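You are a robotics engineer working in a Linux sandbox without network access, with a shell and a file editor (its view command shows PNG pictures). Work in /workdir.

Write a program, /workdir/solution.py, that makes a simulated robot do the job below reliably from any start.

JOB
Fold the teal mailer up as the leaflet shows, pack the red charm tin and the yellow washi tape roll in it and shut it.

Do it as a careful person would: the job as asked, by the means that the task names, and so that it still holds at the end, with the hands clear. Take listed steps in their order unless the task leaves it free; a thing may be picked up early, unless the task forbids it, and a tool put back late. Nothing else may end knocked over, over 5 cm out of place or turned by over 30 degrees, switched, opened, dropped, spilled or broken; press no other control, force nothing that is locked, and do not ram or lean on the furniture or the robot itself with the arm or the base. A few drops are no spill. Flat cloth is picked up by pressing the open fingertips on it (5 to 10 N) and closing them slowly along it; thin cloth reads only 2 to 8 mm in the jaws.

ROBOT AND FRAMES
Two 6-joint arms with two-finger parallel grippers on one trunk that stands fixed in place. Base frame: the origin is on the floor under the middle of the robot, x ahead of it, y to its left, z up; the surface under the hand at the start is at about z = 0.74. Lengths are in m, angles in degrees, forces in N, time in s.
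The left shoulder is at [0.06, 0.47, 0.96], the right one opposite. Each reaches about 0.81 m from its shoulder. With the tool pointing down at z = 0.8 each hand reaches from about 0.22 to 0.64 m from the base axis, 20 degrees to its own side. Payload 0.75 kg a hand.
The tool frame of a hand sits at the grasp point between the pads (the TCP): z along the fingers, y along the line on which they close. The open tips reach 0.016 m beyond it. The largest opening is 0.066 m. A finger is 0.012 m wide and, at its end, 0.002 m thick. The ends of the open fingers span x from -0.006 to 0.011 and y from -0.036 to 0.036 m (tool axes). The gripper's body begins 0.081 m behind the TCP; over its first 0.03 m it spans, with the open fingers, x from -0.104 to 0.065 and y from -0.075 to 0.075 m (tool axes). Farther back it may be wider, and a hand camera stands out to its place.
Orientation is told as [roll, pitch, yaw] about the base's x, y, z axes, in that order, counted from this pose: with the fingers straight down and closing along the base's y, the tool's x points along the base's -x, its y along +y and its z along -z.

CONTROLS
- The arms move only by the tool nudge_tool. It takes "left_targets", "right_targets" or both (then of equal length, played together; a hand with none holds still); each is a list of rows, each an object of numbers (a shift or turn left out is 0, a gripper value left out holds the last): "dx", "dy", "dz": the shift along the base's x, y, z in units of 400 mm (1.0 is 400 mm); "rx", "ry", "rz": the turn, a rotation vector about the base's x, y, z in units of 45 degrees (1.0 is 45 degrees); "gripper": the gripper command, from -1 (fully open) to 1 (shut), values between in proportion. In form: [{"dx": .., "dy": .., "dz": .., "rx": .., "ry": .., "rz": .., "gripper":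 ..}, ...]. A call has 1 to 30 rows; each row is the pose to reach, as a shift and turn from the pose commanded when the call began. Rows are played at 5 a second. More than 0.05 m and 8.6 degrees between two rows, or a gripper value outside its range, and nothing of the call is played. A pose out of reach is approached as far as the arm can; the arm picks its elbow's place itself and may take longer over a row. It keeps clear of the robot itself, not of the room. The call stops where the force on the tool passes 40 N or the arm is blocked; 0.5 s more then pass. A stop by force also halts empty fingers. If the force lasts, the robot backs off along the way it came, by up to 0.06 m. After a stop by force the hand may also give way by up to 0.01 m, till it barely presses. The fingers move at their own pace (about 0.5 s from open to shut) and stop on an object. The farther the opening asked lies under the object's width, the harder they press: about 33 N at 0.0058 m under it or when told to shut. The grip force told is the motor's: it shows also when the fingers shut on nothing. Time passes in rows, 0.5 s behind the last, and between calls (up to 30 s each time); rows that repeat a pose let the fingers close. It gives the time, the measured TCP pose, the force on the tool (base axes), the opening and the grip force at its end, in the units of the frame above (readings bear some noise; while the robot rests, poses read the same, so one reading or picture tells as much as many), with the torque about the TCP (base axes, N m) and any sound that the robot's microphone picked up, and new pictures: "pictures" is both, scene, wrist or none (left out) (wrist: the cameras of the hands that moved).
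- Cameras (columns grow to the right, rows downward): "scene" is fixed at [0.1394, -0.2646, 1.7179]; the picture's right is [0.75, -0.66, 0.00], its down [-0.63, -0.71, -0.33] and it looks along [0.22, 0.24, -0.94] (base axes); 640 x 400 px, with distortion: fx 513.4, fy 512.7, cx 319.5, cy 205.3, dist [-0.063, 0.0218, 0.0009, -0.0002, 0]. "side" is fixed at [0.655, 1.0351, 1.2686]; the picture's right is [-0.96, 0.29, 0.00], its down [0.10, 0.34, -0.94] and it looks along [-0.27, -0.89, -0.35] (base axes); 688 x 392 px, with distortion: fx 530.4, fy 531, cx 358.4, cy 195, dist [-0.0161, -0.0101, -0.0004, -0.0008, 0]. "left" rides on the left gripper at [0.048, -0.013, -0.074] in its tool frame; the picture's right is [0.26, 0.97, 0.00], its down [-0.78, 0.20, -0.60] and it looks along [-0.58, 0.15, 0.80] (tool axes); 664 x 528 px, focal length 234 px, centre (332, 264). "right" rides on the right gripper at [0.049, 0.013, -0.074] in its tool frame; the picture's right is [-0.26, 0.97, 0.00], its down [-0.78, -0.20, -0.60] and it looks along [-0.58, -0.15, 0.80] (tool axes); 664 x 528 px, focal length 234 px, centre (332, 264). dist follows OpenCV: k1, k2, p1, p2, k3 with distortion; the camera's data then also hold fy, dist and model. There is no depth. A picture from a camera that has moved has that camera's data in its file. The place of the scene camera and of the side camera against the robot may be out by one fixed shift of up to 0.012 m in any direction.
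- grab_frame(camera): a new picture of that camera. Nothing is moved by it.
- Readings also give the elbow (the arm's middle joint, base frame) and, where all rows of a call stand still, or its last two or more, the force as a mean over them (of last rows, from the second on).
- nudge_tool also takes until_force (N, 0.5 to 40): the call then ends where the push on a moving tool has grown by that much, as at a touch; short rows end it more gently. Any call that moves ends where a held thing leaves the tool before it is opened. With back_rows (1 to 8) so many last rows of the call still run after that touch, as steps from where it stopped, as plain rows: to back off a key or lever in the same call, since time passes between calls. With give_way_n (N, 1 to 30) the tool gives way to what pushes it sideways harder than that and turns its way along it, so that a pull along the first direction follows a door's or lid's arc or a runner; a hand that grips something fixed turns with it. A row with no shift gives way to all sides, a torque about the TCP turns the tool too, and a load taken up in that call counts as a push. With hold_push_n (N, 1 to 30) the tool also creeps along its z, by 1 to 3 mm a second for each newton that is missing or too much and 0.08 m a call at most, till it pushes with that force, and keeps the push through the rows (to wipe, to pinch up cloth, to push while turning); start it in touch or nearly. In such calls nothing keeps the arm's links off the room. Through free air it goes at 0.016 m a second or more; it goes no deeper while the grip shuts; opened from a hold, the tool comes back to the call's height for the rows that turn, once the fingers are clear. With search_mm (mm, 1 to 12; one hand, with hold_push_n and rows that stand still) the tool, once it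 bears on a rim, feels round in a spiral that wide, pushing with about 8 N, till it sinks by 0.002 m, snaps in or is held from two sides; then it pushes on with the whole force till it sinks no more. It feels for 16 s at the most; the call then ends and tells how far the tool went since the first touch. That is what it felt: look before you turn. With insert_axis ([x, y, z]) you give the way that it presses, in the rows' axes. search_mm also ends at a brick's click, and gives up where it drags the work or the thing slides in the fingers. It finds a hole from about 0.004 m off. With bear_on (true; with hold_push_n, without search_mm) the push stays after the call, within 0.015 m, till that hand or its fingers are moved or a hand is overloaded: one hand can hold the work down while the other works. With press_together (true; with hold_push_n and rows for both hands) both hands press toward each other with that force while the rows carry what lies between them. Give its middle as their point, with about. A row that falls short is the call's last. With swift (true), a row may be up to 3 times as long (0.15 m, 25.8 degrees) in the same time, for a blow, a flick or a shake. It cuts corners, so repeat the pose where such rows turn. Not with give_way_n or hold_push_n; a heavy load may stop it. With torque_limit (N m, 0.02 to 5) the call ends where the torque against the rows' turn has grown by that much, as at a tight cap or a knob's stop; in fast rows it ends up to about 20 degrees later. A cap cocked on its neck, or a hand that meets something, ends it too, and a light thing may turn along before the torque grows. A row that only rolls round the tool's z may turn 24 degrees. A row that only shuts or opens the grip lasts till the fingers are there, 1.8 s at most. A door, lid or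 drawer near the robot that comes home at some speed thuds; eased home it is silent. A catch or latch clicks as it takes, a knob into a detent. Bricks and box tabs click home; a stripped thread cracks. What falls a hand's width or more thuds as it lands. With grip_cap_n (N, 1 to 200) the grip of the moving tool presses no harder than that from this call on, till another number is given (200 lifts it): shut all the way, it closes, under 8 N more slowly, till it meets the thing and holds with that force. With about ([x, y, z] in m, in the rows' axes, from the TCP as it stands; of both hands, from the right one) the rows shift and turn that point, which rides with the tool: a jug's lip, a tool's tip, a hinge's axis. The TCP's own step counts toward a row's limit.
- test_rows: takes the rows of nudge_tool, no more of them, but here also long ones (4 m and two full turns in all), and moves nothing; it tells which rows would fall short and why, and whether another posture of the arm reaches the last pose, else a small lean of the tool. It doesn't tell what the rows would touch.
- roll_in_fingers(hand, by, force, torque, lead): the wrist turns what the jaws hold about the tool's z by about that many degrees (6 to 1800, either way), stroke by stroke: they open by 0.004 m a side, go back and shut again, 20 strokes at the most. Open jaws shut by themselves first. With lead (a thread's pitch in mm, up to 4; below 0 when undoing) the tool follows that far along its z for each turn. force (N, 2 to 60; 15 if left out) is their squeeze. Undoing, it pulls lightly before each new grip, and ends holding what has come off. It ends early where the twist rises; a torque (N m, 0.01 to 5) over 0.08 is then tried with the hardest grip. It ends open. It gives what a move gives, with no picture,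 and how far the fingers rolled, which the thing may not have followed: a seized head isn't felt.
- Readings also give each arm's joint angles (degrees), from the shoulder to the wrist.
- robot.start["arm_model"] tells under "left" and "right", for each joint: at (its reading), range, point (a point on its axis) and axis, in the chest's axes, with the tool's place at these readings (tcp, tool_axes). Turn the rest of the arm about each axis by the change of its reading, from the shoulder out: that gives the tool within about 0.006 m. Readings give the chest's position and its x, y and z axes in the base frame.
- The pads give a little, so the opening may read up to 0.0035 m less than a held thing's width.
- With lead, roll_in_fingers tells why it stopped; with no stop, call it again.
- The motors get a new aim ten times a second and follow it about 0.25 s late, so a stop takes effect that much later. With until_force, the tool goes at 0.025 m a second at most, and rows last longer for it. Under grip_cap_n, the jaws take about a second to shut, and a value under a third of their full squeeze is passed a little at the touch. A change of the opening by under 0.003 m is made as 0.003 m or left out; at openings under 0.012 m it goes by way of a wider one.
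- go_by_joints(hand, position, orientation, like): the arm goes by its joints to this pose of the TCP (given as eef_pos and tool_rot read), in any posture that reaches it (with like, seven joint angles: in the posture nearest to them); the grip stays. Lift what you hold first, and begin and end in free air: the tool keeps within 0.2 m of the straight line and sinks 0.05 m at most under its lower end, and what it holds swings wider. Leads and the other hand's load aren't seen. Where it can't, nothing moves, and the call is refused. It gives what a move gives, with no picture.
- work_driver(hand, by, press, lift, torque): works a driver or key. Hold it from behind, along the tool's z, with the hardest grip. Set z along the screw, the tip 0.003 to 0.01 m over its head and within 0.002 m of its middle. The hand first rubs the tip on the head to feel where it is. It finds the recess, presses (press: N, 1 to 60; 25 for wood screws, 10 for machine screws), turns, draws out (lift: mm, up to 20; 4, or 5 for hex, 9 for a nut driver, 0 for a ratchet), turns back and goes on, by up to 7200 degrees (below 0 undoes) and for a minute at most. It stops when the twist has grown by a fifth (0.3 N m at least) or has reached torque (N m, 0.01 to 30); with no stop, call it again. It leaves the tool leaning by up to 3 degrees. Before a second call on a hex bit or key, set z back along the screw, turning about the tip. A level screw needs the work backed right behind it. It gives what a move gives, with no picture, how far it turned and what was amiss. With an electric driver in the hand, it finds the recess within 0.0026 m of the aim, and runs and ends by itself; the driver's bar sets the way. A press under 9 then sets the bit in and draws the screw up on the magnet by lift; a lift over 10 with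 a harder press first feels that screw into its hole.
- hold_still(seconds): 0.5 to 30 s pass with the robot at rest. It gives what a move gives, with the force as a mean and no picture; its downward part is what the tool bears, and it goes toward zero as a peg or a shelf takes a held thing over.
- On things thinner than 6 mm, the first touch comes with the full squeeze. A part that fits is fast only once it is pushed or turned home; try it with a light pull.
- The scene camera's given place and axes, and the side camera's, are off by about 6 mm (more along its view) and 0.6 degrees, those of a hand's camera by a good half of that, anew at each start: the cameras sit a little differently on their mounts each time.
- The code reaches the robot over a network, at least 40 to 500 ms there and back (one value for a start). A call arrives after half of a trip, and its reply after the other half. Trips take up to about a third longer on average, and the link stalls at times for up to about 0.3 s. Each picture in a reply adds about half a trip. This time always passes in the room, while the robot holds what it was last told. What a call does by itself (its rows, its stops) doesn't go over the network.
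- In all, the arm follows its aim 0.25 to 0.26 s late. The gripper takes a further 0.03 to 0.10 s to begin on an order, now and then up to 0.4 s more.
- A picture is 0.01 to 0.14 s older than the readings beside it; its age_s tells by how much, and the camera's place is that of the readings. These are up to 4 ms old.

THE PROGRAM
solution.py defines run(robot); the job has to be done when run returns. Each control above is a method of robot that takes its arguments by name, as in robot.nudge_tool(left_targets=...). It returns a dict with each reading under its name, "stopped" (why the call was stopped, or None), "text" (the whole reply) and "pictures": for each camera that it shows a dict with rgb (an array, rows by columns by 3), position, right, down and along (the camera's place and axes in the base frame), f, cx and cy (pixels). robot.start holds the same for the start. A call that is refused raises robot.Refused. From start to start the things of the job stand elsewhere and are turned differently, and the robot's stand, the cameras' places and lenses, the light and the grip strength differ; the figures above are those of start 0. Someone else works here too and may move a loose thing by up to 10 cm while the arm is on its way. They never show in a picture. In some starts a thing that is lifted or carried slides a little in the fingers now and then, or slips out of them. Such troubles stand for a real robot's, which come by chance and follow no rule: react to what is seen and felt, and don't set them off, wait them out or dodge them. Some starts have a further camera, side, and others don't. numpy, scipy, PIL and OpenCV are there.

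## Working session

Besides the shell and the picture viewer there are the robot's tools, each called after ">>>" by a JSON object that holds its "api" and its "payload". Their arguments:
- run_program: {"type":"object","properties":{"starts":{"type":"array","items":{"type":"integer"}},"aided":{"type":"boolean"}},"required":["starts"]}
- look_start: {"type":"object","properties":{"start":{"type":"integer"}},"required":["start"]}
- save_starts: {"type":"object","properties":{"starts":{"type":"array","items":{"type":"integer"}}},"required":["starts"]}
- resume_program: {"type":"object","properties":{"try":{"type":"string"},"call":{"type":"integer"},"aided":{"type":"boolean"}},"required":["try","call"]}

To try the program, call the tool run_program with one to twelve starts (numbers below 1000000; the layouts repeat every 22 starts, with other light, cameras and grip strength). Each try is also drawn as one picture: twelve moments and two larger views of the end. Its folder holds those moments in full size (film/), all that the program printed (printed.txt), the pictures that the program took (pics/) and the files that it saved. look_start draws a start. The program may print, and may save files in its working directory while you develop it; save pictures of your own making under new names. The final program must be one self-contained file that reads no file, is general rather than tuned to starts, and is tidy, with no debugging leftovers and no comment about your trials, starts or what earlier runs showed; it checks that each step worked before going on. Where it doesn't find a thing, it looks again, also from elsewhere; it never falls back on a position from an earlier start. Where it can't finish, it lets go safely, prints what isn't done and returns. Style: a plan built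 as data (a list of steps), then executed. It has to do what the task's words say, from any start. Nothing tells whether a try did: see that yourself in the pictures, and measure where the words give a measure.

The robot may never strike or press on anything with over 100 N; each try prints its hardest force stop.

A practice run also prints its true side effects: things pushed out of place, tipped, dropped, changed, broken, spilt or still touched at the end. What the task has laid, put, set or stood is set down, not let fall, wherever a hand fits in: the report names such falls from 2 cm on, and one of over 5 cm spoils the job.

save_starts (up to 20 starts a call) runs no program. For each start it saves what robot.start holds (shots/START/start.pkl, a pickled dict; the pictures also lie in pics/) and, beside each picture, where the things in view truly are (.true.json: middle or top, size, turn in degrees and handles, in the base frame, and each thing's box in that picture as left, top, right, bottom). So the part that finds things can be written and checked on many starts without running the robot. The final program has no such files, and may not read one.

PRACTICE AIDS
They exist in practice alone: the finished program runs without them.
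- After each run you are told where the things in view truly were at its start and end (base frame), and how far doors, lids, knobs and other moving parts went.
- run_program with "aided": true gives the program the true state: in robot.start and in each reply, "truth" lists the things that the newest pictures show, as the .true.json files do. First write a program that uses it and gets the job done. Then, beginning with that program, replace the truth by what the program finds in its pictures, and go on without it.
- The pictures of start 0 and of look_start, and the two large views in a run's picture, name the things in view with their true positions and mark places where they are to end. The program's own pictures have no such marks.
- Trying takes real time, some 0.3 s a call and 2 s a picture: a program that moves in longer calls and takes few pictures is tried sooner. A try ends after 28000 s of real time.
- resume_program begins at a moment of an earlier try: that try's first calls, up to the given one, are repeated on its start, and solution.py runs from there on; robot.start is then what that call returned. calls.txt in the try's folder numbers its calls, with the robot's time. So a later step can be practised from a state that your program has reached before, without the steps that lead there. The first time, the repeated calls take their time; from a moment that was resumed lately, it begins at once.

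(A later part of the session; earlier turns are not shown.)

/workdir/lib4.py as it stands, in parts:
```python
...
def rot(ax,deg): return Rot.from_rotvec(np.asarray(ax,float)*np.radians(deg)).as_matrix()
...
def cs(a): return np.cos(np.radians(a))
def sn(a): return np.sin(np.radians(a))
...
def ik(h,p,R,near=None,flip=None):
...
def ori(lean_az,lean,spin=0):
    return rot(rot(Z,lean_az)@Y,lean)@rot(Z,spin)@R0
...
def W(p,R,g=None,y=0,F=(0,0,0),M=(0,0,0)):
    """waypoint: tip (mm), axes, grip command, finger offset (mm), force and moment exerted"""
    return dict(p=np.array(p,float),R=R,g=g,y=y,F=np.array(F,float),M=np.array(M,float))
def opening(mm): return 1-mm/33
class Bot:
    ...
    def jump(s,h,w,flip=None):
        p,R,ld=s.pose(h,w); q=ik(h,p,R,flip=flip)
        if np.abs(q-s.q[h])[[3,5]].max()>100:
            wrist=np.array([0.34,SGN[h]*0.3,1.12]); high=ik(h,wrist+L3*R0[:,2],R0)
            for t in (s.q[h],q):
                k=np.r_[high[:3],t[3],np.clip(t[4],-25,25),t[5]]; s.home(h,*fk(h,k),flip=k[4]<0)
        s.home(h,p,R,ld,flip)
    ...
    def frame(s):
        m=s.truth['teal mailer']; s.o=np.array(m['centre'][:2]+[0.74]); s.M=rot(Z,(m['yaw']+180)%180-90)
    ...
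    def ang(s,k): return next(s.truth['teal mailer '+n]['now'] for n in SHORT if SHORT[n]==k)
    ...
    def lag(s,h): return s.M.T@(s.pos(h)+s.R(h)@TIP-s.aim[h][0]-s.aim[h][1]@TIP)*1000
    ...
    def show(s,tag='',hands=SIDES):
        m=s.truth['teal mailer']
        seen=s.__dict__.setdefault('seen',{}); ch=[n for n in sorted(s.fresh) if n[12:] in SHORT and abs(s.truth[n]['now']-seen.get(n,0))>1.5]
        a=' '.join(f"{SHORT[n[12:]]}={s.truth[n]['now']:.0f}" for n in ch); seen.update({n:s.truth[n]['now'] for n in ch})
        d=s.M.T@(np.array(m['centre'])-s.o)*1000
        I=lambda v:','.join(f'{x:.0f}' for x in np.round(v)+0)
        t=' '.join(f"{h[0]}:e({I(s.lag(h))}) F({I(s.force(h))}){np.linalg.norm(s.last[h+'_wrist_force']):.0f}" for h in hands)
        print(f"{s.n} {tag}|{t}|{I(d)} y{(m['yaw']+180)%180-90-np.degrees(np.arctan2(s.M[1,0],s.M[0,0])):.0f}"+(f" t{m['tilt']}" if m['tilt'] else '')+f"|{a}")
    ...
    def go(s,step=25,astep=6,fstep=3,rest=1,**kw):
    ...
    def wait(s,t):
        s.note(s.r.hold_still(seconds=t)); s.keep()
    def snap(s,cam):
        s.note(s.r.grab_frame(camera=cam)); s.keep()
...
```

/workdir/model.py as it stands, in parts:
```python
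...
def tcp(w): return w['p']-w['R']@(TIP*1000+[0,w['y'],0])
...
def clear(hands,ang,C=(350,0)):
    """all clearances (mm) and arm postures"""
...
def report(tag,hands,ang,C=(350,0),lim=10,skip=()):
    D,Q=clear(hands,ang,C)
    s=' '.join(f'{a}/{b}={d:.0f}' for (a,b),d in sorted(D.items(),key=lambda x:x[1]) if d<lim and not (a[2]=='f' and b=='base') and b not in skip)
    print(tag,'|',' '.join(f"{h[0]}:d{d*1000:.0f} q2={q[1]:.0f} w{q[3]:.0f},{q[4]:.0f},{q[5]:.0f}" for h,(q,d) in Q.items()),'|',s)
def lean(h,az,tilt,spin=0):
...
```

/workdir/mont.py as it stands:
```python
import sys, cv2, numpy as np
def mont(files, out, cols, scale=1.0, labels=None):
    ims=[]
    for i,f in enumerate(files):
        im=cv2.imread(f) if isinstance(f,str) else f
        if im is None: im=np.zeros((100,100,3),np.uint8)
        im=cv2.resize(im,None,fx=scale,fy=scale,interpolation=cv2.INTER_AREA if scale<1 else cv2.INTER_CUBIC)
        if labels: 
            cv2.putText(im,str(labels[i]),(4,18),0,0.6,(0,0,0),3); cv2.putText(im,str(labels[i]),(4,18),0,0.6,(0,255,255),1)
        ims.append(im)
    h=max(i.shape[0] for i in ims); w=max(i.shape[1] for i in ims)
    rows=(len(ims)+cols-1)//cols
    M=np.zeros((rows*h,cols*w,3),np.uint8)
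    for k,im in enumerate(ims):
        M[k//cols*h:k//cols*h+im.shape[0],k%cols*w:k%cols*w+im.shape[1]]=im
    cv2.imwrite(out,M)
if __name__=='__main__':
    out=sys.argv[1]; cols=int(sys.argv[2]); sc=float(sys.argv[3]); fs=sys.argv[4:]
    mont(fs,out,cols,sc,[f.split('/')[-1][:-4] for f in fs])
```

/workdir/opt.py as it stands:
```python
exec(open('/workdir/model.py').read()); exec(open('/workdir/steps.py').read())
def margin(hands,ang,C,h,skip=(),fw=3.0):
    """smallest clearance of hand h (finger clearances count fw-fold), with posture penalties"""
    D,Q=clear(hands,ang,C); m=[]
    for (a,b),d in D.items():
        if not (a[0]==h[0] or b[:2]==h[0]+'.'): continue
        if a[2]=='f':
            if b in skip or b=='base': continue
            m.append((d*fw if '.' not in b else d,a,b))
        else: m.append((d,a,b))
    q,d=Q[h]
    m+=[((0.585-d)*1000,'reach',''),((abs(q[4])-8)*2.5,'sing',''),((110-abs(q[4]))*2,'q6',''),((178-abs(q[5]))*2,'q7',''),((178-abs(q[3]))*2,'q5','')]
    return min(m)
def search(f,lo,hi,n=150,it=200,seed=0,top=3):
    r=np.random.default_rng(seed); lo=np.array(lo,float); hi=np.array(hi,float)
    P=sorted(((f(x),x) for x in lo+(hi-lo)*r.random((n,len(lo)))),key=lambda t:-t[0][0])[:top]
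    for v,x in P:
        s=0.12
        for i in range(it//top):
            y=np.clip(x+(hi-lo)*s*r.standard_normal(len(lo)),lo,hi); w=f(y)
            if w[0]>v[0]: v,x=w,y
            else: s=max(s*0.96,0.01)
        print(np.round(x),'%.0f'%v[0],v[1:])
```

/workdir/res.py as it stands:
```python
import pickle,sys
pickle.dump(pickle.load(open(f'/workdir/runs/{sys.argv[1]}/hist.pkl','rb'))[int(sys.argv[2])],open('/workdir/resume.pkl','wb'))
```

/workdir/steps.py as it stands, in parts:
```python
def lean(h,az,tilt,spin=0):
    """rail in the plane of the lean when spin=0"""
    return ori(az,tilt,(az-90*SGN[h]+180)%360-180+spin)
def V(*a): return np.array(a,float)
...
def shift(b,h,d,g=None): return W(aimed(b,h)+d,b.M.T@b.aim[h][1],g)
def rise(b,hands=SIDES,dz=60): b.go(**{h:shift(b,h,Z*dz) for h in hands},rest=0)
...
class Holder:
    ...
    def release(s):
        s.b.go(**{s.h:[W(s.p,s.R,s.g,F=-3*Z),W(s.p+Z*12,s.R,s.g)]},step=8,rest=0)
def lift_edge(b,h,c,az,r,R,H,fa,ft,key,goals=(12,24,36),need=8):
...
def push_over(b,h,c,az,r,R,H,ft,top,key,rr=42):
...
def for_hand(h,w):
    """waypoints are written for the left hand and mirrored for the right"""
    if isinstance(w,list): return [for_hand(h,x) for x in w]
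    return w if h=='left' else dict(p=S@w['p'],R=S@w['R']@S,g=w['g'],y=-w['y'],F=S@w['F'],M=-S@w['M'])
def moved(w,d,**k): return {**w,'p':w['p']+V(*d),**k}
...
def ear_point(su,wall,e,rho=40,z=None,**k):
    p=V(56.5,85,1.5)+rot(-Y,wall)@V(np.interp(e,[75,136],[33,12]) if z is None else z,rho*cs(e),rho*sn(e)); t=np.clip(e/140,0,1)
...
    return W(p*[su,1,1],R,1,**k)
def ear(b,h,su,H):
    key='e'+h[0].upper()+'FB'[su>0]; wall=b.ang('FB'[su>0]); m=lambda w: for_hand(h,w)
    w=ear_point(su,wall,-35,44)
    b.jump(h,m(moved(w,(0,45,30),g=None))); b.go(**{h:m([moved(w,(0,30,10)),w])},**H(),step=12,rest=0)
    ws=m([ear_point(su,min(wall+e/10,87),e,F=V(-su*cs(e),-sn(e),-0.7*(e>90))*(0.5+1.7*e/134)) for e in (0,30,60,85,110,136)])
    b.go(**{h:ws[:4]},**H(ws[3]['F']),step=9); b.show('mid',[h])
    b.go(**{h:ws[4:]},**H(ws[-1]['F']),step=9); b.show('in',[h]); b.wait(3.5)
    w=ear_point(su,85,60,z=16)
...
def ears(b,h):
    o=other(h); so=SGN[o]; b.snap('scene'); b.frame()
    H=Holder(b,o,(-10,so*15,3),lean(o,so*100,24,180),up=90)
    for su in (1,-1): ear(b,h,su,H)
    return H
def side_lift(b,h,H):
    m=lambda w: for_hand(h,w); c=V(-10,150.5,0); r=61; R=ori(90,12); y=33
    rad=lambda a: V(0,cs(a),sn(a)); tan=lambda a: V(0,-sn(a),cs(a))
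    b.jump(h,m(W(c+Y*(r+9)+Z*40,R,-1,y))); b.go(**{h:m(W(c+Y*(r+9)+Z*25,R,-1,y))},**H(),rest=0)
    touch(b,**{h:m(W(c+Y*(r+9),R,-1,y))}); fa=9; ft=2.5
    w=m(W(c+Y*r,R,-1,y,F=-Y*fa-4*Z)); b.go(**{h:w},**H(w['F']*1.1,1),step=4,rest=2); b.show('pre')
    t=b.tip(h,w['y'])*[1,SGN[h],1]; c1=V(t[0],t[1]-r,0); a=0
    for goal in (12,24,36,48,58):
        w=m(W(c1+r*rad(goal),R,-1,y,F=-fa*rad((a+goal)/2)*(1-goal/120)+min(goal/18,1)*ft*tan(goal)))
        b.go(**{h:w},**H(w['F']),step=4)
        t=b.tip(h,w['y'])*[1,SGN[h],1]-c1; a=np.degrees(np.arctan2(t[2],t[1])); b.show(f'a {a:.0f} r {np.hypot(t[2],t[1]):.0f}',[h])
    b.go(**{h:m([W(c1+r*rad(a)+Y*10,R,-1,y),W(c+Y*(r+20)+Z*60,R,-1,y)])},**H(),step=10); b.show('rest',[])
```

```bash
cd /workdir; python3 - <<'E'
exec(open('/workdir/opt.py').read())
Hw=W((-10,-15,3),lean('right',-100,24,180),1)
for su,sp in ((1,0),(1,180),(-1,0)):
  for e,rho in ((85,40),(136,40)):
    k='eL'+'FB'[su>0]
    p=(V(56.5,85,1.5)+rot(-Y,84)@V(14,rho*cs(e),rho*sn(e)))*[su,1,1]
    def f(x): return margin({'left':W(p,lean('left',x[0],x[1],x[2]),1),'right':Hw},{**dict(B=84,F=84,eLB=80,eLF=0,eRB=80,eRF=80),k:max(e,0)},(386,0),'left',skip=(k,'oL','tL','iL'))
    print(su,e,end=' '); search(f,[70,25,sp-70],[150,65,sp+70],n=100,it=140,top=2)
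E
```

```text
1 85 [104.  43.  -1.] 23 ('l.rail', 'iL')
[123.  46.  41.] 17 ('l.rail', 'eLF')
1 136 [116.  48.   4.] 14 ('l.cam', 'F')
[150.  32.  62.] 10 ('l.rail', 'wL')
1 85 [108.  39. 176.] 28 ('l.rail', 'Lid')
[126.  45. 127.] 21 ('l.cam', 'wL')
1 136 [117.  46. 178.] 18 ('l.rail', 'oL')
[137.  45. 142.] 12 ('l.rail', 'r.rail')
-1 85 [141.  45. -14.] 31 ('sing', '')
[115.  45.  47.] 33 ('sing', '')
-1 136 [ 88.  43. -60.] 19 ('l.block', 'Lid')
[118.  28. -23.] 13 ('l.f+', 'F')
```

```bash
cd /workdir; python3 - <<'E'
s=open('steps.py').read()
s=s.replace("np.interp(e,[75,136],[33,12]) if z is None else z","np.interp(e,[0,85,136],[22 if su>0 else 14,18 if su>0 else 16,12]) if z is None else z")
s=s.replace("R=lean('left',102+16*t,54-7*t,-20*t) if su>0 else lean('left',98+6*t,46,-20)","R=lean('left',102+14*t,np.interp(e,[0,85,136],[52,44,47]),3*t) if su>0 else lean('left',96-8*t,41,32*t)")
s=s.replace("b.show(key,[])\ndef ears","b.show(key,[]); assert b.ang(key)>60\ndef ears")
open('steps.py','w').write(s)
E
grep -n "assert" steps.py
python3 - <<'E'
exec(open('/workdir/opt.py').read())
Hw=W((-10,-15,3),lean('right',-100,24,180),1)
for su in (1,-1):
  for e in (-35,30,85,110,136):
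    k='eL'+'FB'[su>0]
    print(su,e,'%.0f %s %s'%margin({'left':ear_point(su,82,e),'right':Hw},{**dict(B=82,F=82,eLB=80,eRB=80,eRF=80),k:max(e,0)},(386,0),'left',skip=(k,)),end='; ')
E
cat lib4.py steps.py e20.py > solution.py
```

```text
87:    b.go(**{h:m([ear_point(su,85,100,z=12),w,moved(w,(0,35,30))])},**H(),step=12); b.show(key,[]); assert b.ang(key)>60
1 -35 11 l.rail wL; 1 30 16 l.rail wL; 1 85 24 l.rail wL; 1 110 20 l.cam eLF; 1 136 14 l.cam F; -1 -35 34 l.rail table; -1 30 33 l.f- oL; -1 85 26 l.f- eLB; -1 110 22 l.f- eLB; -1 136 21 l.rail iL; 
```

>>> {"api": "resume_program", "payload": {"try": "025_start19", "call": 84, "aided": true}}

```text
start 19: the program ran to its end; ended at 294 s after 87 calls; force stops 0; side effects: swap box left side is still touched; swap box left inner is still touched; picture: runs/031_start19/film.png
truly, at the start (base frame, m): teal mailer middle [0.351, 0.036, 0.741], turned -95.0 degrees; red charm tin middle [0.399, -0.3, 0.749], turned -104.0 degrees; teal mailer inside top [0.355, 0.035, 0.743], turned -95.0 degrees; yellow washi tape roll middle [0.412, 0.369, 0.748], turned -105.0 degrees; teal mailer left wall top middle [0.363, 0.186, 0.741], turned to 0.0 degrees (shut 90.0, open 0.0); teal mailer left inner wall middle [0.366, 0.218, 0.741], turned to 0.0 degrees (shut 90.0, open 0.0); teal mailer left outer wall middle [0.361, 0.153, 0.741], turned to -0.0 degrees (shut 90.0, open 0.0); teal mailer left back ear middle [0.444, 0.138, 0.741], turned to 0.0 degrees (shut 90.0, open 0.0); teal mailer left front ear middle [0.275, 0.152, 0.741], turned to -0.0 degrees (shut 90.0, open 0.0); teal mailer left lid wing middle [0.53, 0.12, 0.741], turned to 0.0 degrees (shut 90.0, open 0.0); teal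 mailer back wall middle [0.437, 0.029, 0.741], turned to -0.0 degrees (shut 90.0, open 0.0); teal mailer front wall middle [0.265, 0.043, 0.741], turned to 0.0 degrees (shut 90.0, open 0.0); teal mailer right wall top middle [0.338, -0.115, 0.741], turned to 0.0 degrees (shut 90.0, open 0.0); teal mailer right inner wall middle [0.336, -0.147, 0.741], turned to 0.0 degrees (shut 90.0, open 0.0); teal mailer right outer wall middle [0.341, -0.082, 0.741], turned to -0.0 degrees (shut 90.0, open 0.0); teal mailer right front ear middle [0.257, -0.067, 0.741], turned to -0.0 degrees (shut 90.0, open 0.0)
truly, at the end (base frame, m): teal mailer middle [0.386, 0.035, 0.741], turned -98.0 degrees; red charm tin middle [0.399, -0.3, 0.749], turned -104.0 degrees; teal mailer inside top [0.39, 0.034, 0.743], turned -98.0 degrees; yellow washi tape roll middle [0.412, 0.369, 0.748], turned -105.0 degrees; teal mailer left front ear middle [0.361, 0.124, 0.774], turned to 89.2 degrees (shut 90.0, open 0.0); teal mailer left inner wall middle [0.396, 0.103, 0.781], turned to 103.7 degrees (shut 90.0, open 0.0); teal mailer left wall top middle [0.398, 0.121, 0.803], turned to 44.7 degrees (shut 90.0, open 0.0); teal mailer left outer wall middle [0.398, 0.123, 0.771], turned to 88.8 degrees (shut 90.0, open 0.0); teal mailer left back ear middle [0.435, 0.114, 0.774], turned to 89.2 degrees (shut 90.0, open 0.0); teal mailer front wall middle [0.324, 0.043, 0.77], turned to 78.4 degrees (shut 90.0, open 0.0); teal mailer right lid wing middle [0.451, -0.074, 0.854], turned to 1.0 degrees (shut 90.0, open 0.0); teal mailer right front ear middle [0.337, -0.044, 0.774], turned to 89.5 degrees (shut 90.0, open 0.0); teal mailer right wall top middle [0.365, -0.115, 0.742], turned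 to 0.4 degrees (shut 90.0, open 0.0); teal mailer right back ear middle [0.411, -0.062, 0.774], turned to 74.1 degrees (shut 90.0, open 0.0); teal mailer right inner wall middle [0.36, -0.147, 0.742], turned to 0.4 degrees (shut 90.0, open 0.0); teal mailer right outer wall middle [0.369, -0.082, 0.741], turned to -0.0 degrees (shut 90.0, open 0.0)
truly, parts that move: teal mailer left wall top turns from 90 (shut) to 0 (open) degrees: 0 at the start, 0 to 60.2 on the way, 44.7 at the end; teal mailer left inner wall turns from 90 (shut) to 0 (open) degrees: 0 at the start, -1.2 to 113.2 on the way, 103.7 at the end; teal mailer left outer wall turns from 90 (shut) to 0 (open) degrees: -0 at the start, -0.1 to 95.4 on the way, 88.8 at the end; teal mailer left back ear turns from 90 (shut) to 0 (open) degrees: 0 at the start, -1.3 to 148.6 on the way, 89.2 at the end; teal mailer left front ear turns from 90 (shut) to 0 (open) degrees: -0 at the start, -13 to 150.1 on the way, 89.2 at the end; teal mailer left lid wing turns from 90 (shut) to 0 (open) degrees: 0 at the start, 0 to 0 on the way, 0 at the end; teal mailer back wall turns from 90 (shut) to 0 (open) degrees: -0 at the start, -0 to 79 on the way, 74.6 at the end; teal mailer front wall turns from 90 (shut) to 0 (open) degrees: 0 at the start, 0 to 87.6 on the way, 78.4 at the end
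95 mid|r:e(-2,3,1) F(0,0,-1)9|2,-2,1 y0|B=78 F=85 eLF=-13 eRB=90 eRF=-13
96 in|r:e(1,-2,-2) F(7,10,-8)9|2,-2,1 y0|eRB=130
98 eRB||2,-2,1 y0|B=70 eRB=74
101 mid|r:e(0,1,1) F(1,2,-4)8|2,-2,1 y0|F=88 eRF=90
102 in|r:e(-5,1,-2) F(0,3,-3)8|2,-2,1 y0|F=78 eRF=156
104 eRF||2,-2,1 y0|eRF=90
118 mid|l:e(0,-2,3) F(2,-3,-5)5|0,1,1 y0|B=79 eLB=99
119 in|l:e(0,0,0) F(4,-4,-5)6|1,1,1 y0|B=73 eLB=148
121 eLB||1,1,1 y0|eLB=85
124 mid|l:e(-2,-1,1) F(3,-4,-3)7|1,0,1 y0|F=75 eLF=95
125 in|l:e(-5,-3,-1) F(0,-1,1)6|1,1,1 y0|eLF=150
127 eLF||1,1,1 y0|eLF=86
133 pre|l:e(0,0,0) F(5,-12,-12)16 r:e(0,4,0) F(-2,5,-13)10|0,2,1 y0|
134 a 13 r 61|l:e(2,0,1) F(0,-9,-3)10|1,2,1 y0|iL=4 oL=2 tL=4
135 a 25 r 61|l:e(2,-1,2) F(-1,-7,-2)8|1,1,1 y0|iL=11 tL=11
136 a 38 r 61|l:e(2,-1,2) F(-1,-6,-3)8|1,1,1 y0|iL=15 oL=0 tL=22
137 a 50 r 62|l:e(2,-1,2) F(-2,-4,-2)6|1,1,1 y0|tL=32
138 a 60 r 62|l:e(2,-1,2) F(-1,-4,-3)4|0,1,1 y0|tL=41
139 rest||0,1,1 y0|iL=-1 tL=15
142 s10|l:e(18,29,3) F(4,-20,-10)20|4,-5,1 y-3|iL=4 tL=22
143 s25|l:e(5,0,4) F(0,-1,0)8|4,-5,1 y-3|iL=11 oL=13 tL=42
144 s40|l:e(4,0,4) F(-1,-1,0)8|4,-5,1 y-3|iL=8 oL=30 tL=38
145 s50|l:e(4,-1,4) F(-2,1,2)1|4,-5,1 y-3|oL=40 tL=36
146 s60|l:e(2,0,3) F(-1,-1,1)3|4,-5,1 y-3|oL=48
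147 s80|l:e(1,-1,3) F(-1,-1,-2)5|4,-5,1 y-3|iL=6 oL=68 tL=33
148 s92|l:e(1,-2,2) F(-1,0,0)7|4,-5,1 y-3|oL=79
149 s105|l:e(1,-1,2) F(-1,0,-1)7|4,-5,1 y-3|eLB=93 eLF=92 oL=90
150 r75 63|l:e(2,4,-2) F(-1,-1,3)9|4,-5,1 y-3|eLB=109 eLF=112 iL=11 oL=95 tL=52
151 r90 59|l:e(4,2,3) F(1,-3,-7)4|4,-5,1 y-3|eLB=111 iL=14 tL=60
152 r105 56|l:e(5,0,6) F(-3,2,-3)2|4,-5,1 y-3|eLF=110 iL=34
153 r120 47|l:e(5,-2,10) F(8,-11,-25)7|4,-5,1 y-3|eLB=106 eLF=108 iL=64 tL=47
154 r135 40|l:e(6,-3,9) F(7,-8,-18)15|4,-5,1 y-3|eLB=97 eLF=97 iL=96 oL=92 tL=37
155 r150 32|l:e(6,-8,13) F(8,-7,-17)20|4,-5,1 y-3|eLB=94 eLF=94 iL=105 tL=34
156 r160 28|l:e(5,-10,14) F(4,-4,-15)22|4,-5,1 y-3|eLB=89 eLF=89 iL=108 oL=89
157 r170 27|l:e(5,-13,15) F(2,0,-10)17|4,-5,1 y-3|
162 free|l:e(5,-11,15) F(3,-1,-12)16|5,-5,3 y-3 t1|iL=112 tL=36
163 v8 22.7|l:e(3,-14,13) F(1,2,-8)13|3,-4,2 y-4|tL=39
164 v3 21.6|l:e(3,-14,13) F(-2,4,-7)11|3,-4,1 y-4|F=77 tL=41
165 v-2 20.7|l:e(3,-13,13) F(2,0,-12)11|3,-3,1 y-4|tL=44
166 v-6 20.2|l:e(4,-12,12) F(0,2,-10)12|3,-3,1 y-4|iL=113 tL=46
170 open||4,10,1 y-4|F=78 iL=104
171 open||4,10,1 y-4|
```

```bash
cd /workdir
cat >> steps.py <<'E'
def ear_grip(B,e,g,tilt=38,r=30,d=26,**k):
    A=rot(-Y,B)@rot(-X,e); t=rot(Z,-tilt)
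    return W(V(56.5,-85,1.5)+A@V(r,-d,0),A@t@np.array([[0,0,-1.],[-1,0,0],[0,1,0]]),g,**k)
def back_over(b):
    h='right'; b.snap('scene'); b.frame(); b.off[h][:]=0
    B0=b.ang('B')+6; e0=b.ang('eRB')-5; w=ear_grip(B0,e0,opening(36)); back=-w['R'][:,2]
    b.jump(h,{**w,'p':w['p']+back*70},True); b.go(right=[{**w,'p':w['p']+back*50},w],step=12); b.show('at',[h])
    b.go(right=[{**w,'g':1}]*4); b.show('grip %.1f'%(b.last['right_width']*1000),[h])
    for seg in (((70,10),(95,0),(120,-10),(135,-18)),((148,-25),),((162,-30),)):
        ws=[]
        for B,e in seg: M=min(0.1+(B-60)*0.0025,0.35); ws.append(ear_grip(B,e,1,M=(0,-M,0),F=(0,0,-M/0.113)))
        b.go(right=ws,astep=5); b.show(f'p{B} %.1f'%(b.last['right_width']*1000),[h])
    b.wait(4); b.show('held',[h])
    b.go(right=[ear_grip(135,-18,1),ear_grip(115,-5,1),ear_grip(90,5,1)],astep=6); b.show('up',[h])
    w=ear_grip(90,5,1); d=b.M.T@(V(0.385,0,0.74)-b.o)*1000; b.go(right=[moved(w,Z*2),moved(w,d+Z*2),moved(w,d)],step=12); b.show('carried',[h])
    w=moved(w,d); b.go(right=[{**w,'g':opening(30)}]*3); b.go(right=shift(b,h,-w['R'][:,2]*70)); b.snap('scene'); b.show('end',[])
def front_wall(b):
    h='right'; b.frame()
    H=Holder(b,'left',(8,70,3),lean('left',90,44),up=70)
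    lift_edge(b,h,(-56.5,50),180,58.5,rot(X,18)@ori(180,12,90),H,9,3.5,'F')
    push_over(b,h,(-56.5,25),180,58.5,rot(X,15)@ori(180,22,90),H,7,163,'F')
    rise(b,[h],60); H.release(); b.go(left=shift(b,'left',V(0,80,70)),right=shift(b,h,V(30,-200,30))); b.snap('scene'); b.show('end',[])
def erect(b,h,H):
    m=lambda w: for_hand(h,w); R=ori(90,15)
    b.jump(h,m(W((-100,75,100),R))); w=m(W((-65,60,42),R,1,F=X*2.5))
    b.go(**{h:m([W((-100,60,42),R,1),W((-85,60,42),R,1)])},**H(),step=14,rest=0); b.go(**{h:w},**H(w['F']),step=6,rest=2); b.show('F in',[h])
    b.go(**{h:m([W((-85,65,45),R,1),W((-80,170,110),R,1)])},**H(),step=20,rest=0); b.show('F',[])
    R=ori(72,35,50); b.jump(h,m(W((120,175,125),R)))
    b.go(**{h:m([W((125,112,120),R,1),W((40,108,122),R,1,F=-X)])},**H(),step=12,rest=2); b.show('B in',[h])
    b.go(**{h:m([W((75,112,122),R,1),W((75,190,135),R,1)])},**H(),step=20,rest=0); b.show('B',[])
def side_R(tilt): return rot(-Y,np.interp(tilt,[0,10,20,30,45],[22,20,12,8,0]))@ori(90,tilt,np.interp(tilt,[8,20,35,45],[0,22,22,0]))
def strip_point(a,r,tilt,gap,finger,f=0,u=-15):
    return W(V(u,88.2+r*cs(a),1.5+r*sn(a)),ori(90,tilt),opening(gap),finger*gap/2,F=V(0,-sn(a),cs(a))*f)
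def roll_point(beta,tilt,outer=89.7,f=0,s=36):
    p=V(-25,82,60.6)+rot(X,beta)@V(0,1.5,s); R=side_R(tilt); gap=np.clip((outer-p[1])/R[1,1],0,66)
    return W(p,R,opening(gap),-gap/2,F=-Z*f)
ROLL=[(75,48),(90,41),(105,33),(120,26),(135,20),(150,15),(160,13),(170,12)]
def side_up(b,h,H):
    m=lambda w: for_hand(h,w)
    b.go(**{h:m([strip_point(10,140,42,66,1),strip_point(1.2,136,42,66,1)])},**H(),step=12,rest=0)
    for seg in (((1.5,115,42,66),(5,98,42,66)),((15,86,42,66),(40,82,40,60)),((70,80,38,50),(98,80,38,40))):
        ws=m([strip_point(*p,1,1+p[0]/100) for p in seg]); b.go(**{h:ws},**H(ws[-1]['F']),step=9); b.show(f'u{seg[-1][0]}',[h])
    b.wait(2)
    b.go(**{h:m([strip_point(a,r,42,50,1) for a,r in ((70,85),(45,95),(30,140))])},**H(),step=14,rest=0); b.show('rest',[])
def side_roll(b,h,H):
    m=lambda w: for_hand(h,w)
    b.go(**{h:m([strip_point(36,125,50,66,-1),strip_point(42,95,50,66,-1)])},**H(),step=14,rest=0)
    ws=m([strip_point(a,80,50,66,-1,1+a/100,u) for a,u in ((55,-17),(80,-20),(105,-24))]); b.go(**{h:ws},**H(ws[-1]['F']),step=8); b.show('over',[h])
    for beta,tilt in ROLL:
        w=m(roll_point(beta,tilt,f=2.5*sn(beta))); b.go(**{h:w},**H(),step=5,astep=3); b.show(f'r{beta} %.0f'%(b.last[h+'_width']*1000),[h])
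        assert np.abs(b.lag(h)).max()<18
def side_click(b,h):
    for tilt,gap in ((8,11),(3,9),(-2,6)):
        b.go(**{h:for_hand(h,W((-25,85,25),side_R(tilt),opening(gap)))},astep=2,rest=2); b.show(f'v{tilt} %.1f'%(b.last[h+'_width']*1000),[h])
E
sed -i 's/for goal in (12,24,36,48,58):/for goal in (12,24,36,50):/; s/for e in (0,30,60,85,110,136)\])/for e in (0,30,60,85,110,138)])/' steps.py
cat > e21.py <<'E'
def run(robot):
    b=Bot(robot)
    rise(b,['left'],30); b.go(left=shift(b,'left',V(-10,170,80)),right=shift(b,'right',V(0,-30,40)))
    back_over(b); rise(b,['right'],40); front_wall(b)
    H=ears(b,'right'); H.release(); rise(b,['left'],90); b.go(left=shift(b,'left',V(0,160,0)))
    H=ears(b,'left'); b.go(left=shift(b,'left',V(0,40,50)),**H()); erect(b,'left',H); side_lift(b,'left',H); side_up(b,'left',H); side_roll(b,'left',H)
    H.release(); rise(b,['right'],80); b.go(right=shift(b,'right',V(0,-120,0))); b.show('free',['left'])
    side_click(b,'left'); b.snap('scene'); b.snap('left')
    b.go(left=[W((-25,85,25),side_R(0),opening(g)) for g in (12,16,20,25,30,30)]); b.wait(1); b.show('open',[])
E
python3 - <<'E'
exec(open('/workdir/opt.py').read())
Hw=W((-10,-15,3),lean('right',-100,24,180),1)
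A=dict(B=80,F=80,eLB=85,eLF=85,eRB=80,eRF=80)
def rp(tag,w,**k): 
    D,Q=clear({'left':w,'right':Hw},{**A,**k},(386,0)); q,d=Q['left']
    print(tag,f'd{d*1000:.0f}',np.round(q[3:]),' '.join(f'{a}/{b}={x:.0f}' for (a,b),x in sorted(D.items(),key=lambda x:x[1]) if x<20 and a[0]=='l'))
rp('F0',W((-100,60,42),ori(90,15),1)); rp('F1',W((-65,60,42),ori(90,15),1),F=93)
R=ori(72,35,50); rp('B0',W((125,112,120),R,1),B=70); rp('B1',W((40,108,122),R,1),B=93,Lid=11,wL=8)
rp('u0',strip_point(1.2,136,42,66,1),tL=12); rp('u98',strip_point(98,80,38,40,1),oL=75,tL=30,iL=30); rp('p',strip_point(36,125,50,66,-1),oL=40,tL=15,iL=15)
report('B162',{'right':ear_grip(162,-30,1)},dict(B=160,eRB=-30),C=(330,20),skip=('eRB',),lim=20)
E
cat lib4.py steps.py e21.py > solution.py; python3 res.py 023_start19 35
```

```text
F0 d422 [14. 36. 47.] l.f+/F=16 l.f-/F=17 l.f+/eLF=18
F1 d442 [14. 39. 43.] l.f+/F=-3 l.f-/F=-2 l.f+/eLF=8 l.rail/r.rail=12
B0 d551 [37. 72. 64.] l.f+/wL=6 l.f-/wL=15
B1 d479 [40. 59. 60.] l.f+/wL=1 l.f-/wL=2 l.f-/Lid=18 l.f+/Lid=19
u0 d339 [ 79.  39. -47.] l.f+/iL=16
u98 d419 [55. 35. -1.] l.f+/iL=-2 l.f-/iL=11
p d328 [ 83.  48. -55.] 
B162 | r:d323 q2=36 w26,-42,-111 | r.block/slab=-9 r.f+/wR=2 r.rail/iR=6 r.rail/table=7 r.f-/wR=11 r.block/T=11 r.f-/oR=13 r.motor/wR=15 r.f+/oR=15 r.block/wR=15 r.rail/wR=17 r.f+/B=17 r.f-/B=17 r.motor/slab=19
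```

```bash
cd /workdir; python3 - <<'E'
exec(open('/workdir/opt.py').read())
for tilt,r,d in ((38,30,26),(38,30,33),(30,32,33),(44,28,35)):
  for B,e,C in ((50,10,330),(90,0,385),(148,-25,385),(160,-30,385)):
    D,Q=clear({'right':ear_grip(B,e,1 if B>50 else opening(36),tilt,r,d)},dict(B=B,eRB=e),(C,0)); q,dd=Q['right']
    print(tilt,r,d,B,f'd{dd*1000:.0f}',np.round(q[3:]),' '.join(f'{a}/{b}={x:.0f}' for (a,b),x in sorted(D.items(),key=lambda x:x[1])[:7] if x<14 and b!='eRB'))
E
```

```text
38 30 26 50 d494 [ 52.  68. -68.] r.motor/wR=12 r.block/wR=14
38 30 26 90 d445 [  58.   38. -105.] r.f+/wR=3 r.f-/wR=3 r.motor/wR=12 r.block/wR=13
38 30 26 148 d350 [ -3. -25. -85.] r.f+/wR=2 r.f-/wR=12 r.block/T=14
38 30 26 160 d340 [  12.  -36. -106.] r.f+/wR=4 r.rail/iR=8 r.rail/table=12 r.f-/wR=13 r.block/T=13
38 30 33 50 d490 [ 52.  68. -68.] 
38 30 33 90 d441 [  59.   39. -106.] r.f+/wR=6 r.f-/wR=6
38 30 33 148 d346 [ -5. -25. -84.] r.f+/wR=9
38 30 33 160 d336 [  11.  -36. -106.] r.rail/iR=10 r.f+/wR=11
30 32 33 50 d514 [ 44.  74. -61.] r.block/T=4 r.motor/wR=8 r.rail/wR=11 r.block/wR=12
30 32 33 90 d454 [ 42.  39. -89.] r.f+/wR=3 r.f-/wR=3 r.block/T=4 r.motor/wR=7 r.rail/wR=11
30 32 33 148 d348 [  23.  -26. -106.] r.f+/wR=-2 r.block/T=3 r.motor/wR=11 r.f-/wR=12 r.rail/wR=13
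30 32 33 160 d340 [-150.   40.   62.] r.f+/wR=-1 r.block/T=3 r.rail/iR=11 r.rail/table=11 r.motor/wR=12
44 28 35 50 d471 [ 59.  64. -76.] 
44 28 35 90 d433 [  70.   41. -118.] 
44 28 35 148 d349 [-26. -27. -68.] 
44 28 35 160 d337 [ -6. -34. -95.] r.rail/iR=11
```

```bash
cd /workdir; python3 - <<'E'
s=open('steps.py').read()
a=s.index("    for seg in (((70,10)"); z=s.index("def front_wall")
s=s[:a]+'''    d=b.M.T@(V(0.385,0,0.74)-b.o)*1000
    def held(B,e,d): M=min(0.1+(B-60)*0.0025,0.35); return moved(ear_grip(B,e,1,M=(0,-M,0),F=(0,0,-M/0.113)),d)
    b.go(right=[held(70,10,0*d),moved(ear_grip(72,10,1),Z*2),moved(ear_grip(72,10,1),d+Z*2),held(75,8,d)],step=12,astep=5); b.show('carried',[h])
    for seg in (((95,0),(120,-10),(135,-18),(148,-25)),((162,-30),)):
        b.go(right=[held(B,e,d) for B,e in seg],astep=5); b.show(f'p{seg[-1][0]} %.1f'%(b.last['right_width']*1000),[h])
    b.wait(4); b.show('held',[h])
    b.go(right=[moved(ear_grip(B,e,1),d) for B,e in ((135,-18),(115,-5),(92,8))],astep=6); b.show('up',[h])
    w=moved(ear_grip(92,8,1),d); b.go(right=[{**w,'g':opening(30)}]*3); b.go(right=shift(b,h,-w['R'][:,2]*70)); b.snap('scene'); b.show('end',[])
'''+s[z:]
s=s.replace("tilt=38,r=30,d=26","tilt=43,r=28,d=31")
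open('steps.py','w').write(s)
exec(open('/workdir/opt.py').read())
for C in ((385,0),(385,40),(360,0)):
  q=None; o=[]
  for B,e in ((50,10),(75,8),(95,0),(108,-5),(120,-10),(128,-14),(135,-18),(148,-25),(162,-30)):
    w=ear_grip(B,e,1); p=(tcp(w)+[*C,740])/1000; q=ik('right',p,w['R'],q,True); o.append('%.0f/%.0f/%.0f'%tuple(q[3:]))
  print(C,' '.join(o))
E
cat lib4.py steps.py e21.py > solution.py
```

```text
(385, 0) -126/-72/113 -119/-47/87 -105/-36/55 -91/-29/30 -72/-26/1 -58/-25/-19 -46/-24/-37 -22/-26/-71 0/-37/-100
(385, 40) -125/-71/118 -120/-46/92 -108/-34/62 -93/-27/37 -73/-22/7 -58/-21/-15 -45/-20/-34 -16/-22/-73 7/-33/-103
(360, 0) -124/-68/110 -115/-45/83 -100/-34/51 -84/-28/24 -64/-26/-6 -50/-25/-26 -38/-25/-43 -15/-29/-75 4/-40/-101
```

>>> {"api": "resume_program", "payload": {"try": "023_start19", "call": 35, "aided": true}}

```text
start 19: the program crashed; ended at 141 s after 49 calls; force stops 0; side effects: swap box is still touched; swap box left inner is still touched; picture: runs/032_start19/film.png
truly, at the start (base frame, m): teal mailer middle [0.351, 0.036, 0.741], turned -95.0 degrees; red charm tin middle [0.399, -0.3, 0.749], turned -104.0 degrees; teal mailer inside top [0.355, 0.035, 0.743], turned -95.0 degrees; yellow washi tape roll middle [0.412, 0.369, 0.748], turned -105.0 degrees; teal mailer left wall top middle [0.363, 0.186, 0.741], turned to 0.0 degrees (shut 90.0, open 0.0); teal mailer left inner wall middle [0.366, 0.218, 0.741], turned to 0.0 degrees (shut 90.0, open 0.0); teal mailer left outer wall middle [0.361, 0.153, 0.741], turned to -0.0 degrees (shut 90.0, open 0.0); teal mailer left back ear middle [0.444, 0.138, 0.741], turned to 0.0 degrees (shut 90.0, open 0.0); teal mailer left front ear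 middle [0.275, 0.152, 0.741], turned to -0.0 degrees (shut 90.0, open 0.0); teal mailer left lid wing middle [0.53, 0.12, 0.741], turned to 0.0 degrees (shut 90.0, open 0.0); teal mailer back wall middle [0.437, 0.029, 0.741], turned to -0.0 degrees (shut 90.0, open 0.0); teal mailer front wall middle [0.265, 0.043, 0.741], turned to 0.0 degrees (shut 90.0, open 0.0); teal mailer right wall top middle [0.338, -0.115, 0.741], turned to 0.0 degrees (shut 90.0, open 0.0); teal mailer right inner wall middle [0.336, -0.147, 0.741], turned to 0.0 degrees (shut 90.0, open 0.0); teal mailer right outer wall middle [0.341, -0.082, 0.741], turned to -0.0 degrees (shut 90.0, open 0.0); teal mailer right front ear middle [0.257, -0.067, 0.741], turned to -0.0 degrees (shut 90.0, open 0.0)
truly, at the end (base frame, m): teal mailer middle [0.438, 0.073, 0.991], turned -78.0 degrees; red charm tin middle [0.399, -0.3, 0.749], turned -104.0 degrees; teal mailer inside top [0.441, 0.074, 0.994], turned -78.0 degrees; yellow washi tape roll middle [0.412, 0.369, 0.748], turned -105.0 degrees; teal mailer left outer wall middle [0.417, 0.189, 0.998], turned to -8.8 degrees (shut 90.0, open 0.0); teal mailer left back ear middle [0.463, 0.184, 1.054], turned to -10.7 degrees (shut 90.0, open 0.0); teal mailer left wall top middle [0.413, 0.221, 0.997], turned to -2.9 degrees (shut 90.0, open 0.0); teal mailer left front ear middle [0.339, 0.168, 0.972], turned to 0.6 degrees (shut 90.0, open 0.0); teal mailer back wall middle [0.48, 0.077, 1.044], turned to 82.9 degrees (shut 90.0, open 0.0); teal mailer left inner wall middle [0.41, 0.253, 0.993], turned to -2.1 degrees (shut 90.0, open 0.0); teal mailer left lid wing middle [0.435, 0.16, 1.133], turned to 0.0 degrees (shut 90.0, open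 0.0); teal mailer front wall middle [0.36, 0.06, 0.961], turned to 14.3 degrees (shut 90.0, open 0.0); teal mailer right front ear middle [0.383, -0.047, 0.951], turned to 1.1 degrees (shut 90.0, open 0.0); teal mailer right inner wall middle [0.474, -0.106, 0.976], turned to 0.9 degrees (shut 90.0, open 0.0); teal mailer lid middle [0.454, 0.064, 1.123], turned to 0.2 degrees (shut 90.0, open 0.0); teal mailer right wall top middle [0.468, -0.074, 0.977], turned to 1.1 degrees (shut 90.0, open 0.0)
truly, parts that move: teal mailer left wall top turns from 90 (shut) to 0 (open) degrees: 0 at the start, -2.9 to 0 on the way, -2.9 at the end; teal mailer left inner wall turns from 90 (shut) to 0 (open) degrees: 0 at the start, -2.1 to 0.1 on the way, -2.1 at the end; teal mailer left outer wall turns from 90 (shut) to 0 (open) degrees: -0 at the start, -9.1 to 0.5 on the way, -8.8 at the end; teal mailer left back ear turns from 90 (shut) to 0 (open) degrees: 0 at the start, -10.8 to 0.1 on the way, -10.7 at the end; teal mailer left front ear turns from 90 (shut) to 0 (open) degrees: -0 at the start, -0 to 0.9 on the way, 0.6 at the end; teal mailer left lid wing turns from 90 (shut) to 0 (open) degrees: 0 at the start, 0 to 0 on the way, 0 at the end; teal mailer back wall turns from 90 (shut) to 0 (open) degrees: -0 at the start, -0 to 147.3 on the way, 82.9 at the end; teal mailer front wall turns from 90 (shut) to 0 (open) degrees: 0 at the start, 0 to 37.9 on the way, 14.3 at the end
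2.5|r:e(0,1,0) F(0,0,0)7|34,-21,4 y3 t2|B=141 eRB=-22
46 p162 4.8|r:e(2,1,3) F(0,0,-3)10|33,-21,5 y4 t3|B=146
47 held|r:e(3,-1,3) F(1,2,-4)9|34,-21,9 y3 t4|B=147 eRB=-26 eRF=3 oR=3
48 up|r:e(0,0,0) F(-3,-3,3)8|41,-17,30 y0 t11|B=92 eRB=6 eRF=1 iR=3 tR=4
51 end||40,-19,1 y0|eRB=0 iR=1 oR=0 tR=1
64 pre|l:e(-1,-1,-1) F(-9,-1,-13)22 r:e(2,-1,0) F(10,4,-7)15|0,-2,1 y-1|B=83 eLB=-11
67 a 37 r 59|r:e(1,0,1) F(9,-2,2)10|0,-2,1 y-1|F=38
68 rest||0,-2,1 y-1|F=14
  ! right hand out of reach, approached as far as the arm can: row 6 (row 6: the arm would meet the robot's body; short by 0.012 m and 1.0 degrees)
69 under|r:e(3,-2,5) F(-1,-1,-1)9|0,-2,1 y-1|
70 push 50|l:e(-1,-1,-1) F(0,-2,-11)18 r:e(11,-3,10) F(2,5,-3)4|0,-2,1 y-1|
71 push 75|l:e(-1,-1,-1) F(-3,0,-11)19 r:e(15,-7,9) F(3,6,-2)6|0,-2,1 y-1|
72 push 100|l:e(-1,-1,-1) F(-4,1,-11)19 r:e(18,-8,13) F(2,3,-5)10|0,-2,1 y-1|
73 push 125|l:e(-1,-1,-1) F(-3,-1,-12)20 r:e(16,-12,7) F(1,2,-2)10|0,-2,1 y-1|
74 push 163|l:e(-1,-1,-1) F(0,-1,-12)19 r:e(4,-8,-2) F(0,0,-3)12|0,-2,1 y-1|
76 held|r:e(5,-8,-1) F(1,0,-4)8|0,-2,1 y-1|
77 back||0,-2,1 y-1|
81 end||0,82,66 y-1 t14|iL=-2 oL=-9 tL=-3
Traceback (most recent call last):
  File "solution.py", line 326, in run
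    H=ears(b,'right'); H.release(); rise(b,['left'],90); b.go(left=shift(b,'left',V(0,160,0)))
  File "solution.py", line 253, in ears
    H=Holder(b,o,(-10,so*15,3),lean(o,so*100,24,180),up=90)
  File "solution.py", line 199, in __init__
    b.jump(h,W(s.p+Z*up,R)); touch(b,**{h:W(s.p,R,g)}); s.p=b.tip(h)
    ~~~~~~^^^^^^^^^^^^^^^^^
  File "solution.py", line 83, in jump
    k=np.r_[high[:3],t[3],np.clip(t[4],-25,25),t[5]]; s.home(h,*fk(h,k),flip=k[4]<0)
                                                      ~~~~~~^^^^^^^^^^^^^^^^^^^^^^^^
  File "solution.py", line 72, in home
    s.note(s.r.go_by_joints(hand=h,position=list(map(float,pc)),orientation=rpy.tolist(),like=np.insert(q,2,0).tolist()))
           ~~~~~~~~~~~~~~~~^^^^^^^^^^^^^^^^^^^^^^^^^^^^^^^^^^^^^^^^^^^^^^^^^^^^^^^^^^^^^^^^^^^^^^^^^^^^^^^^^^^^^^^^^^^^^
Refused: it found no way there; nothing moved
```

```bash
cd /workdir; ls runs/032_start19/film runs/032_start19/pics | tr '\n' ' '; head -12 runs/032_start19/printed.txt; python3 - <<'E'
import cv2,glob,numpy as np
from mont import mont
f=sorted(glob.glob('runs/032_start19/film/*.png'))[-6:]; g=lambda x:(255*(x/255.)**0.7).astype(np.uint8)
im=[g(cv2.resize(cv2.imread(x)[90:310,140:440],None,fx=2,fy=2,interpolation=cv2.INTER_CUBIC)) for x in f]
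mont(im,'v/a.png',3,1,[x[-11:-4] for x in f])
E
```

```text
runs/032_start19/film: 00_50s.png 01_58s.png 02_64s.png 03_78s.png 04_89s.png 05_91s.png 06_104s.png 07_110s.png 08_124s.png 09_139s.png 10_139s.png 11_141s.png  runs/032_start19/pics: 050_scene.json 050_scene.png 068_scene.json 068_scene.png 099_side.json 099_side.png 105_scene.json 105_scene.png 106_scene.json 106_scene.png 42 at|r:e(1,1,0) F(1,1,-1)9|0,0,1 y0|B=44 eRB=22
43 grip 2.0|r:e(1,1,0) F(1,0,0)7|-4,3,5 y0 t2|B=47 eRB=15
44 carried|r:e(1,0,1) F(0,0,0)7|46,-20,6 y-2 t3|B=72 eRB=5
45 p148 2.5|r:e(0,1,0) F(0,0,0)7|34,-21,4 y3 t2|B=141 eRB=-22
46 p162 4.8|r:e(2,1,3) F(0,0,-3)10|33,-21,5 y4 t3|B=146
47 held|r:e(3,-1,3) F(1,2,-4)9|34,-21,9 y3 t4|B=147 eRB=-26 eRF=3 oR=3
48 up|r:e(0,0,0) F(-3,-3,3)8|41,-17,30 y0 t11|B=92 eRB=6 eRF=1 iR=3 tR=4
51 end||40,-19,1 y0|eRB=0 iR=1 oR=0 tR=1
64 pre|l:e(-1,-1,-1) F(-9,-1,-13)22 r:e(2,-1,0) F(10,4,-7)15|0,-2,1 y-1|B=83 eLB=-11
67 a 37 r 59|r:e(1,0,1) F(9,-2,2)10|0,-2,1 y-1|F=38
68 rest||0,-2,1 y-1|F=14
  ! right hand out of reach, approached as far as the arm can: row 6 (row 6: the arm would meet the robot's body; short by 0.012 m and 1.0 degrees)
```

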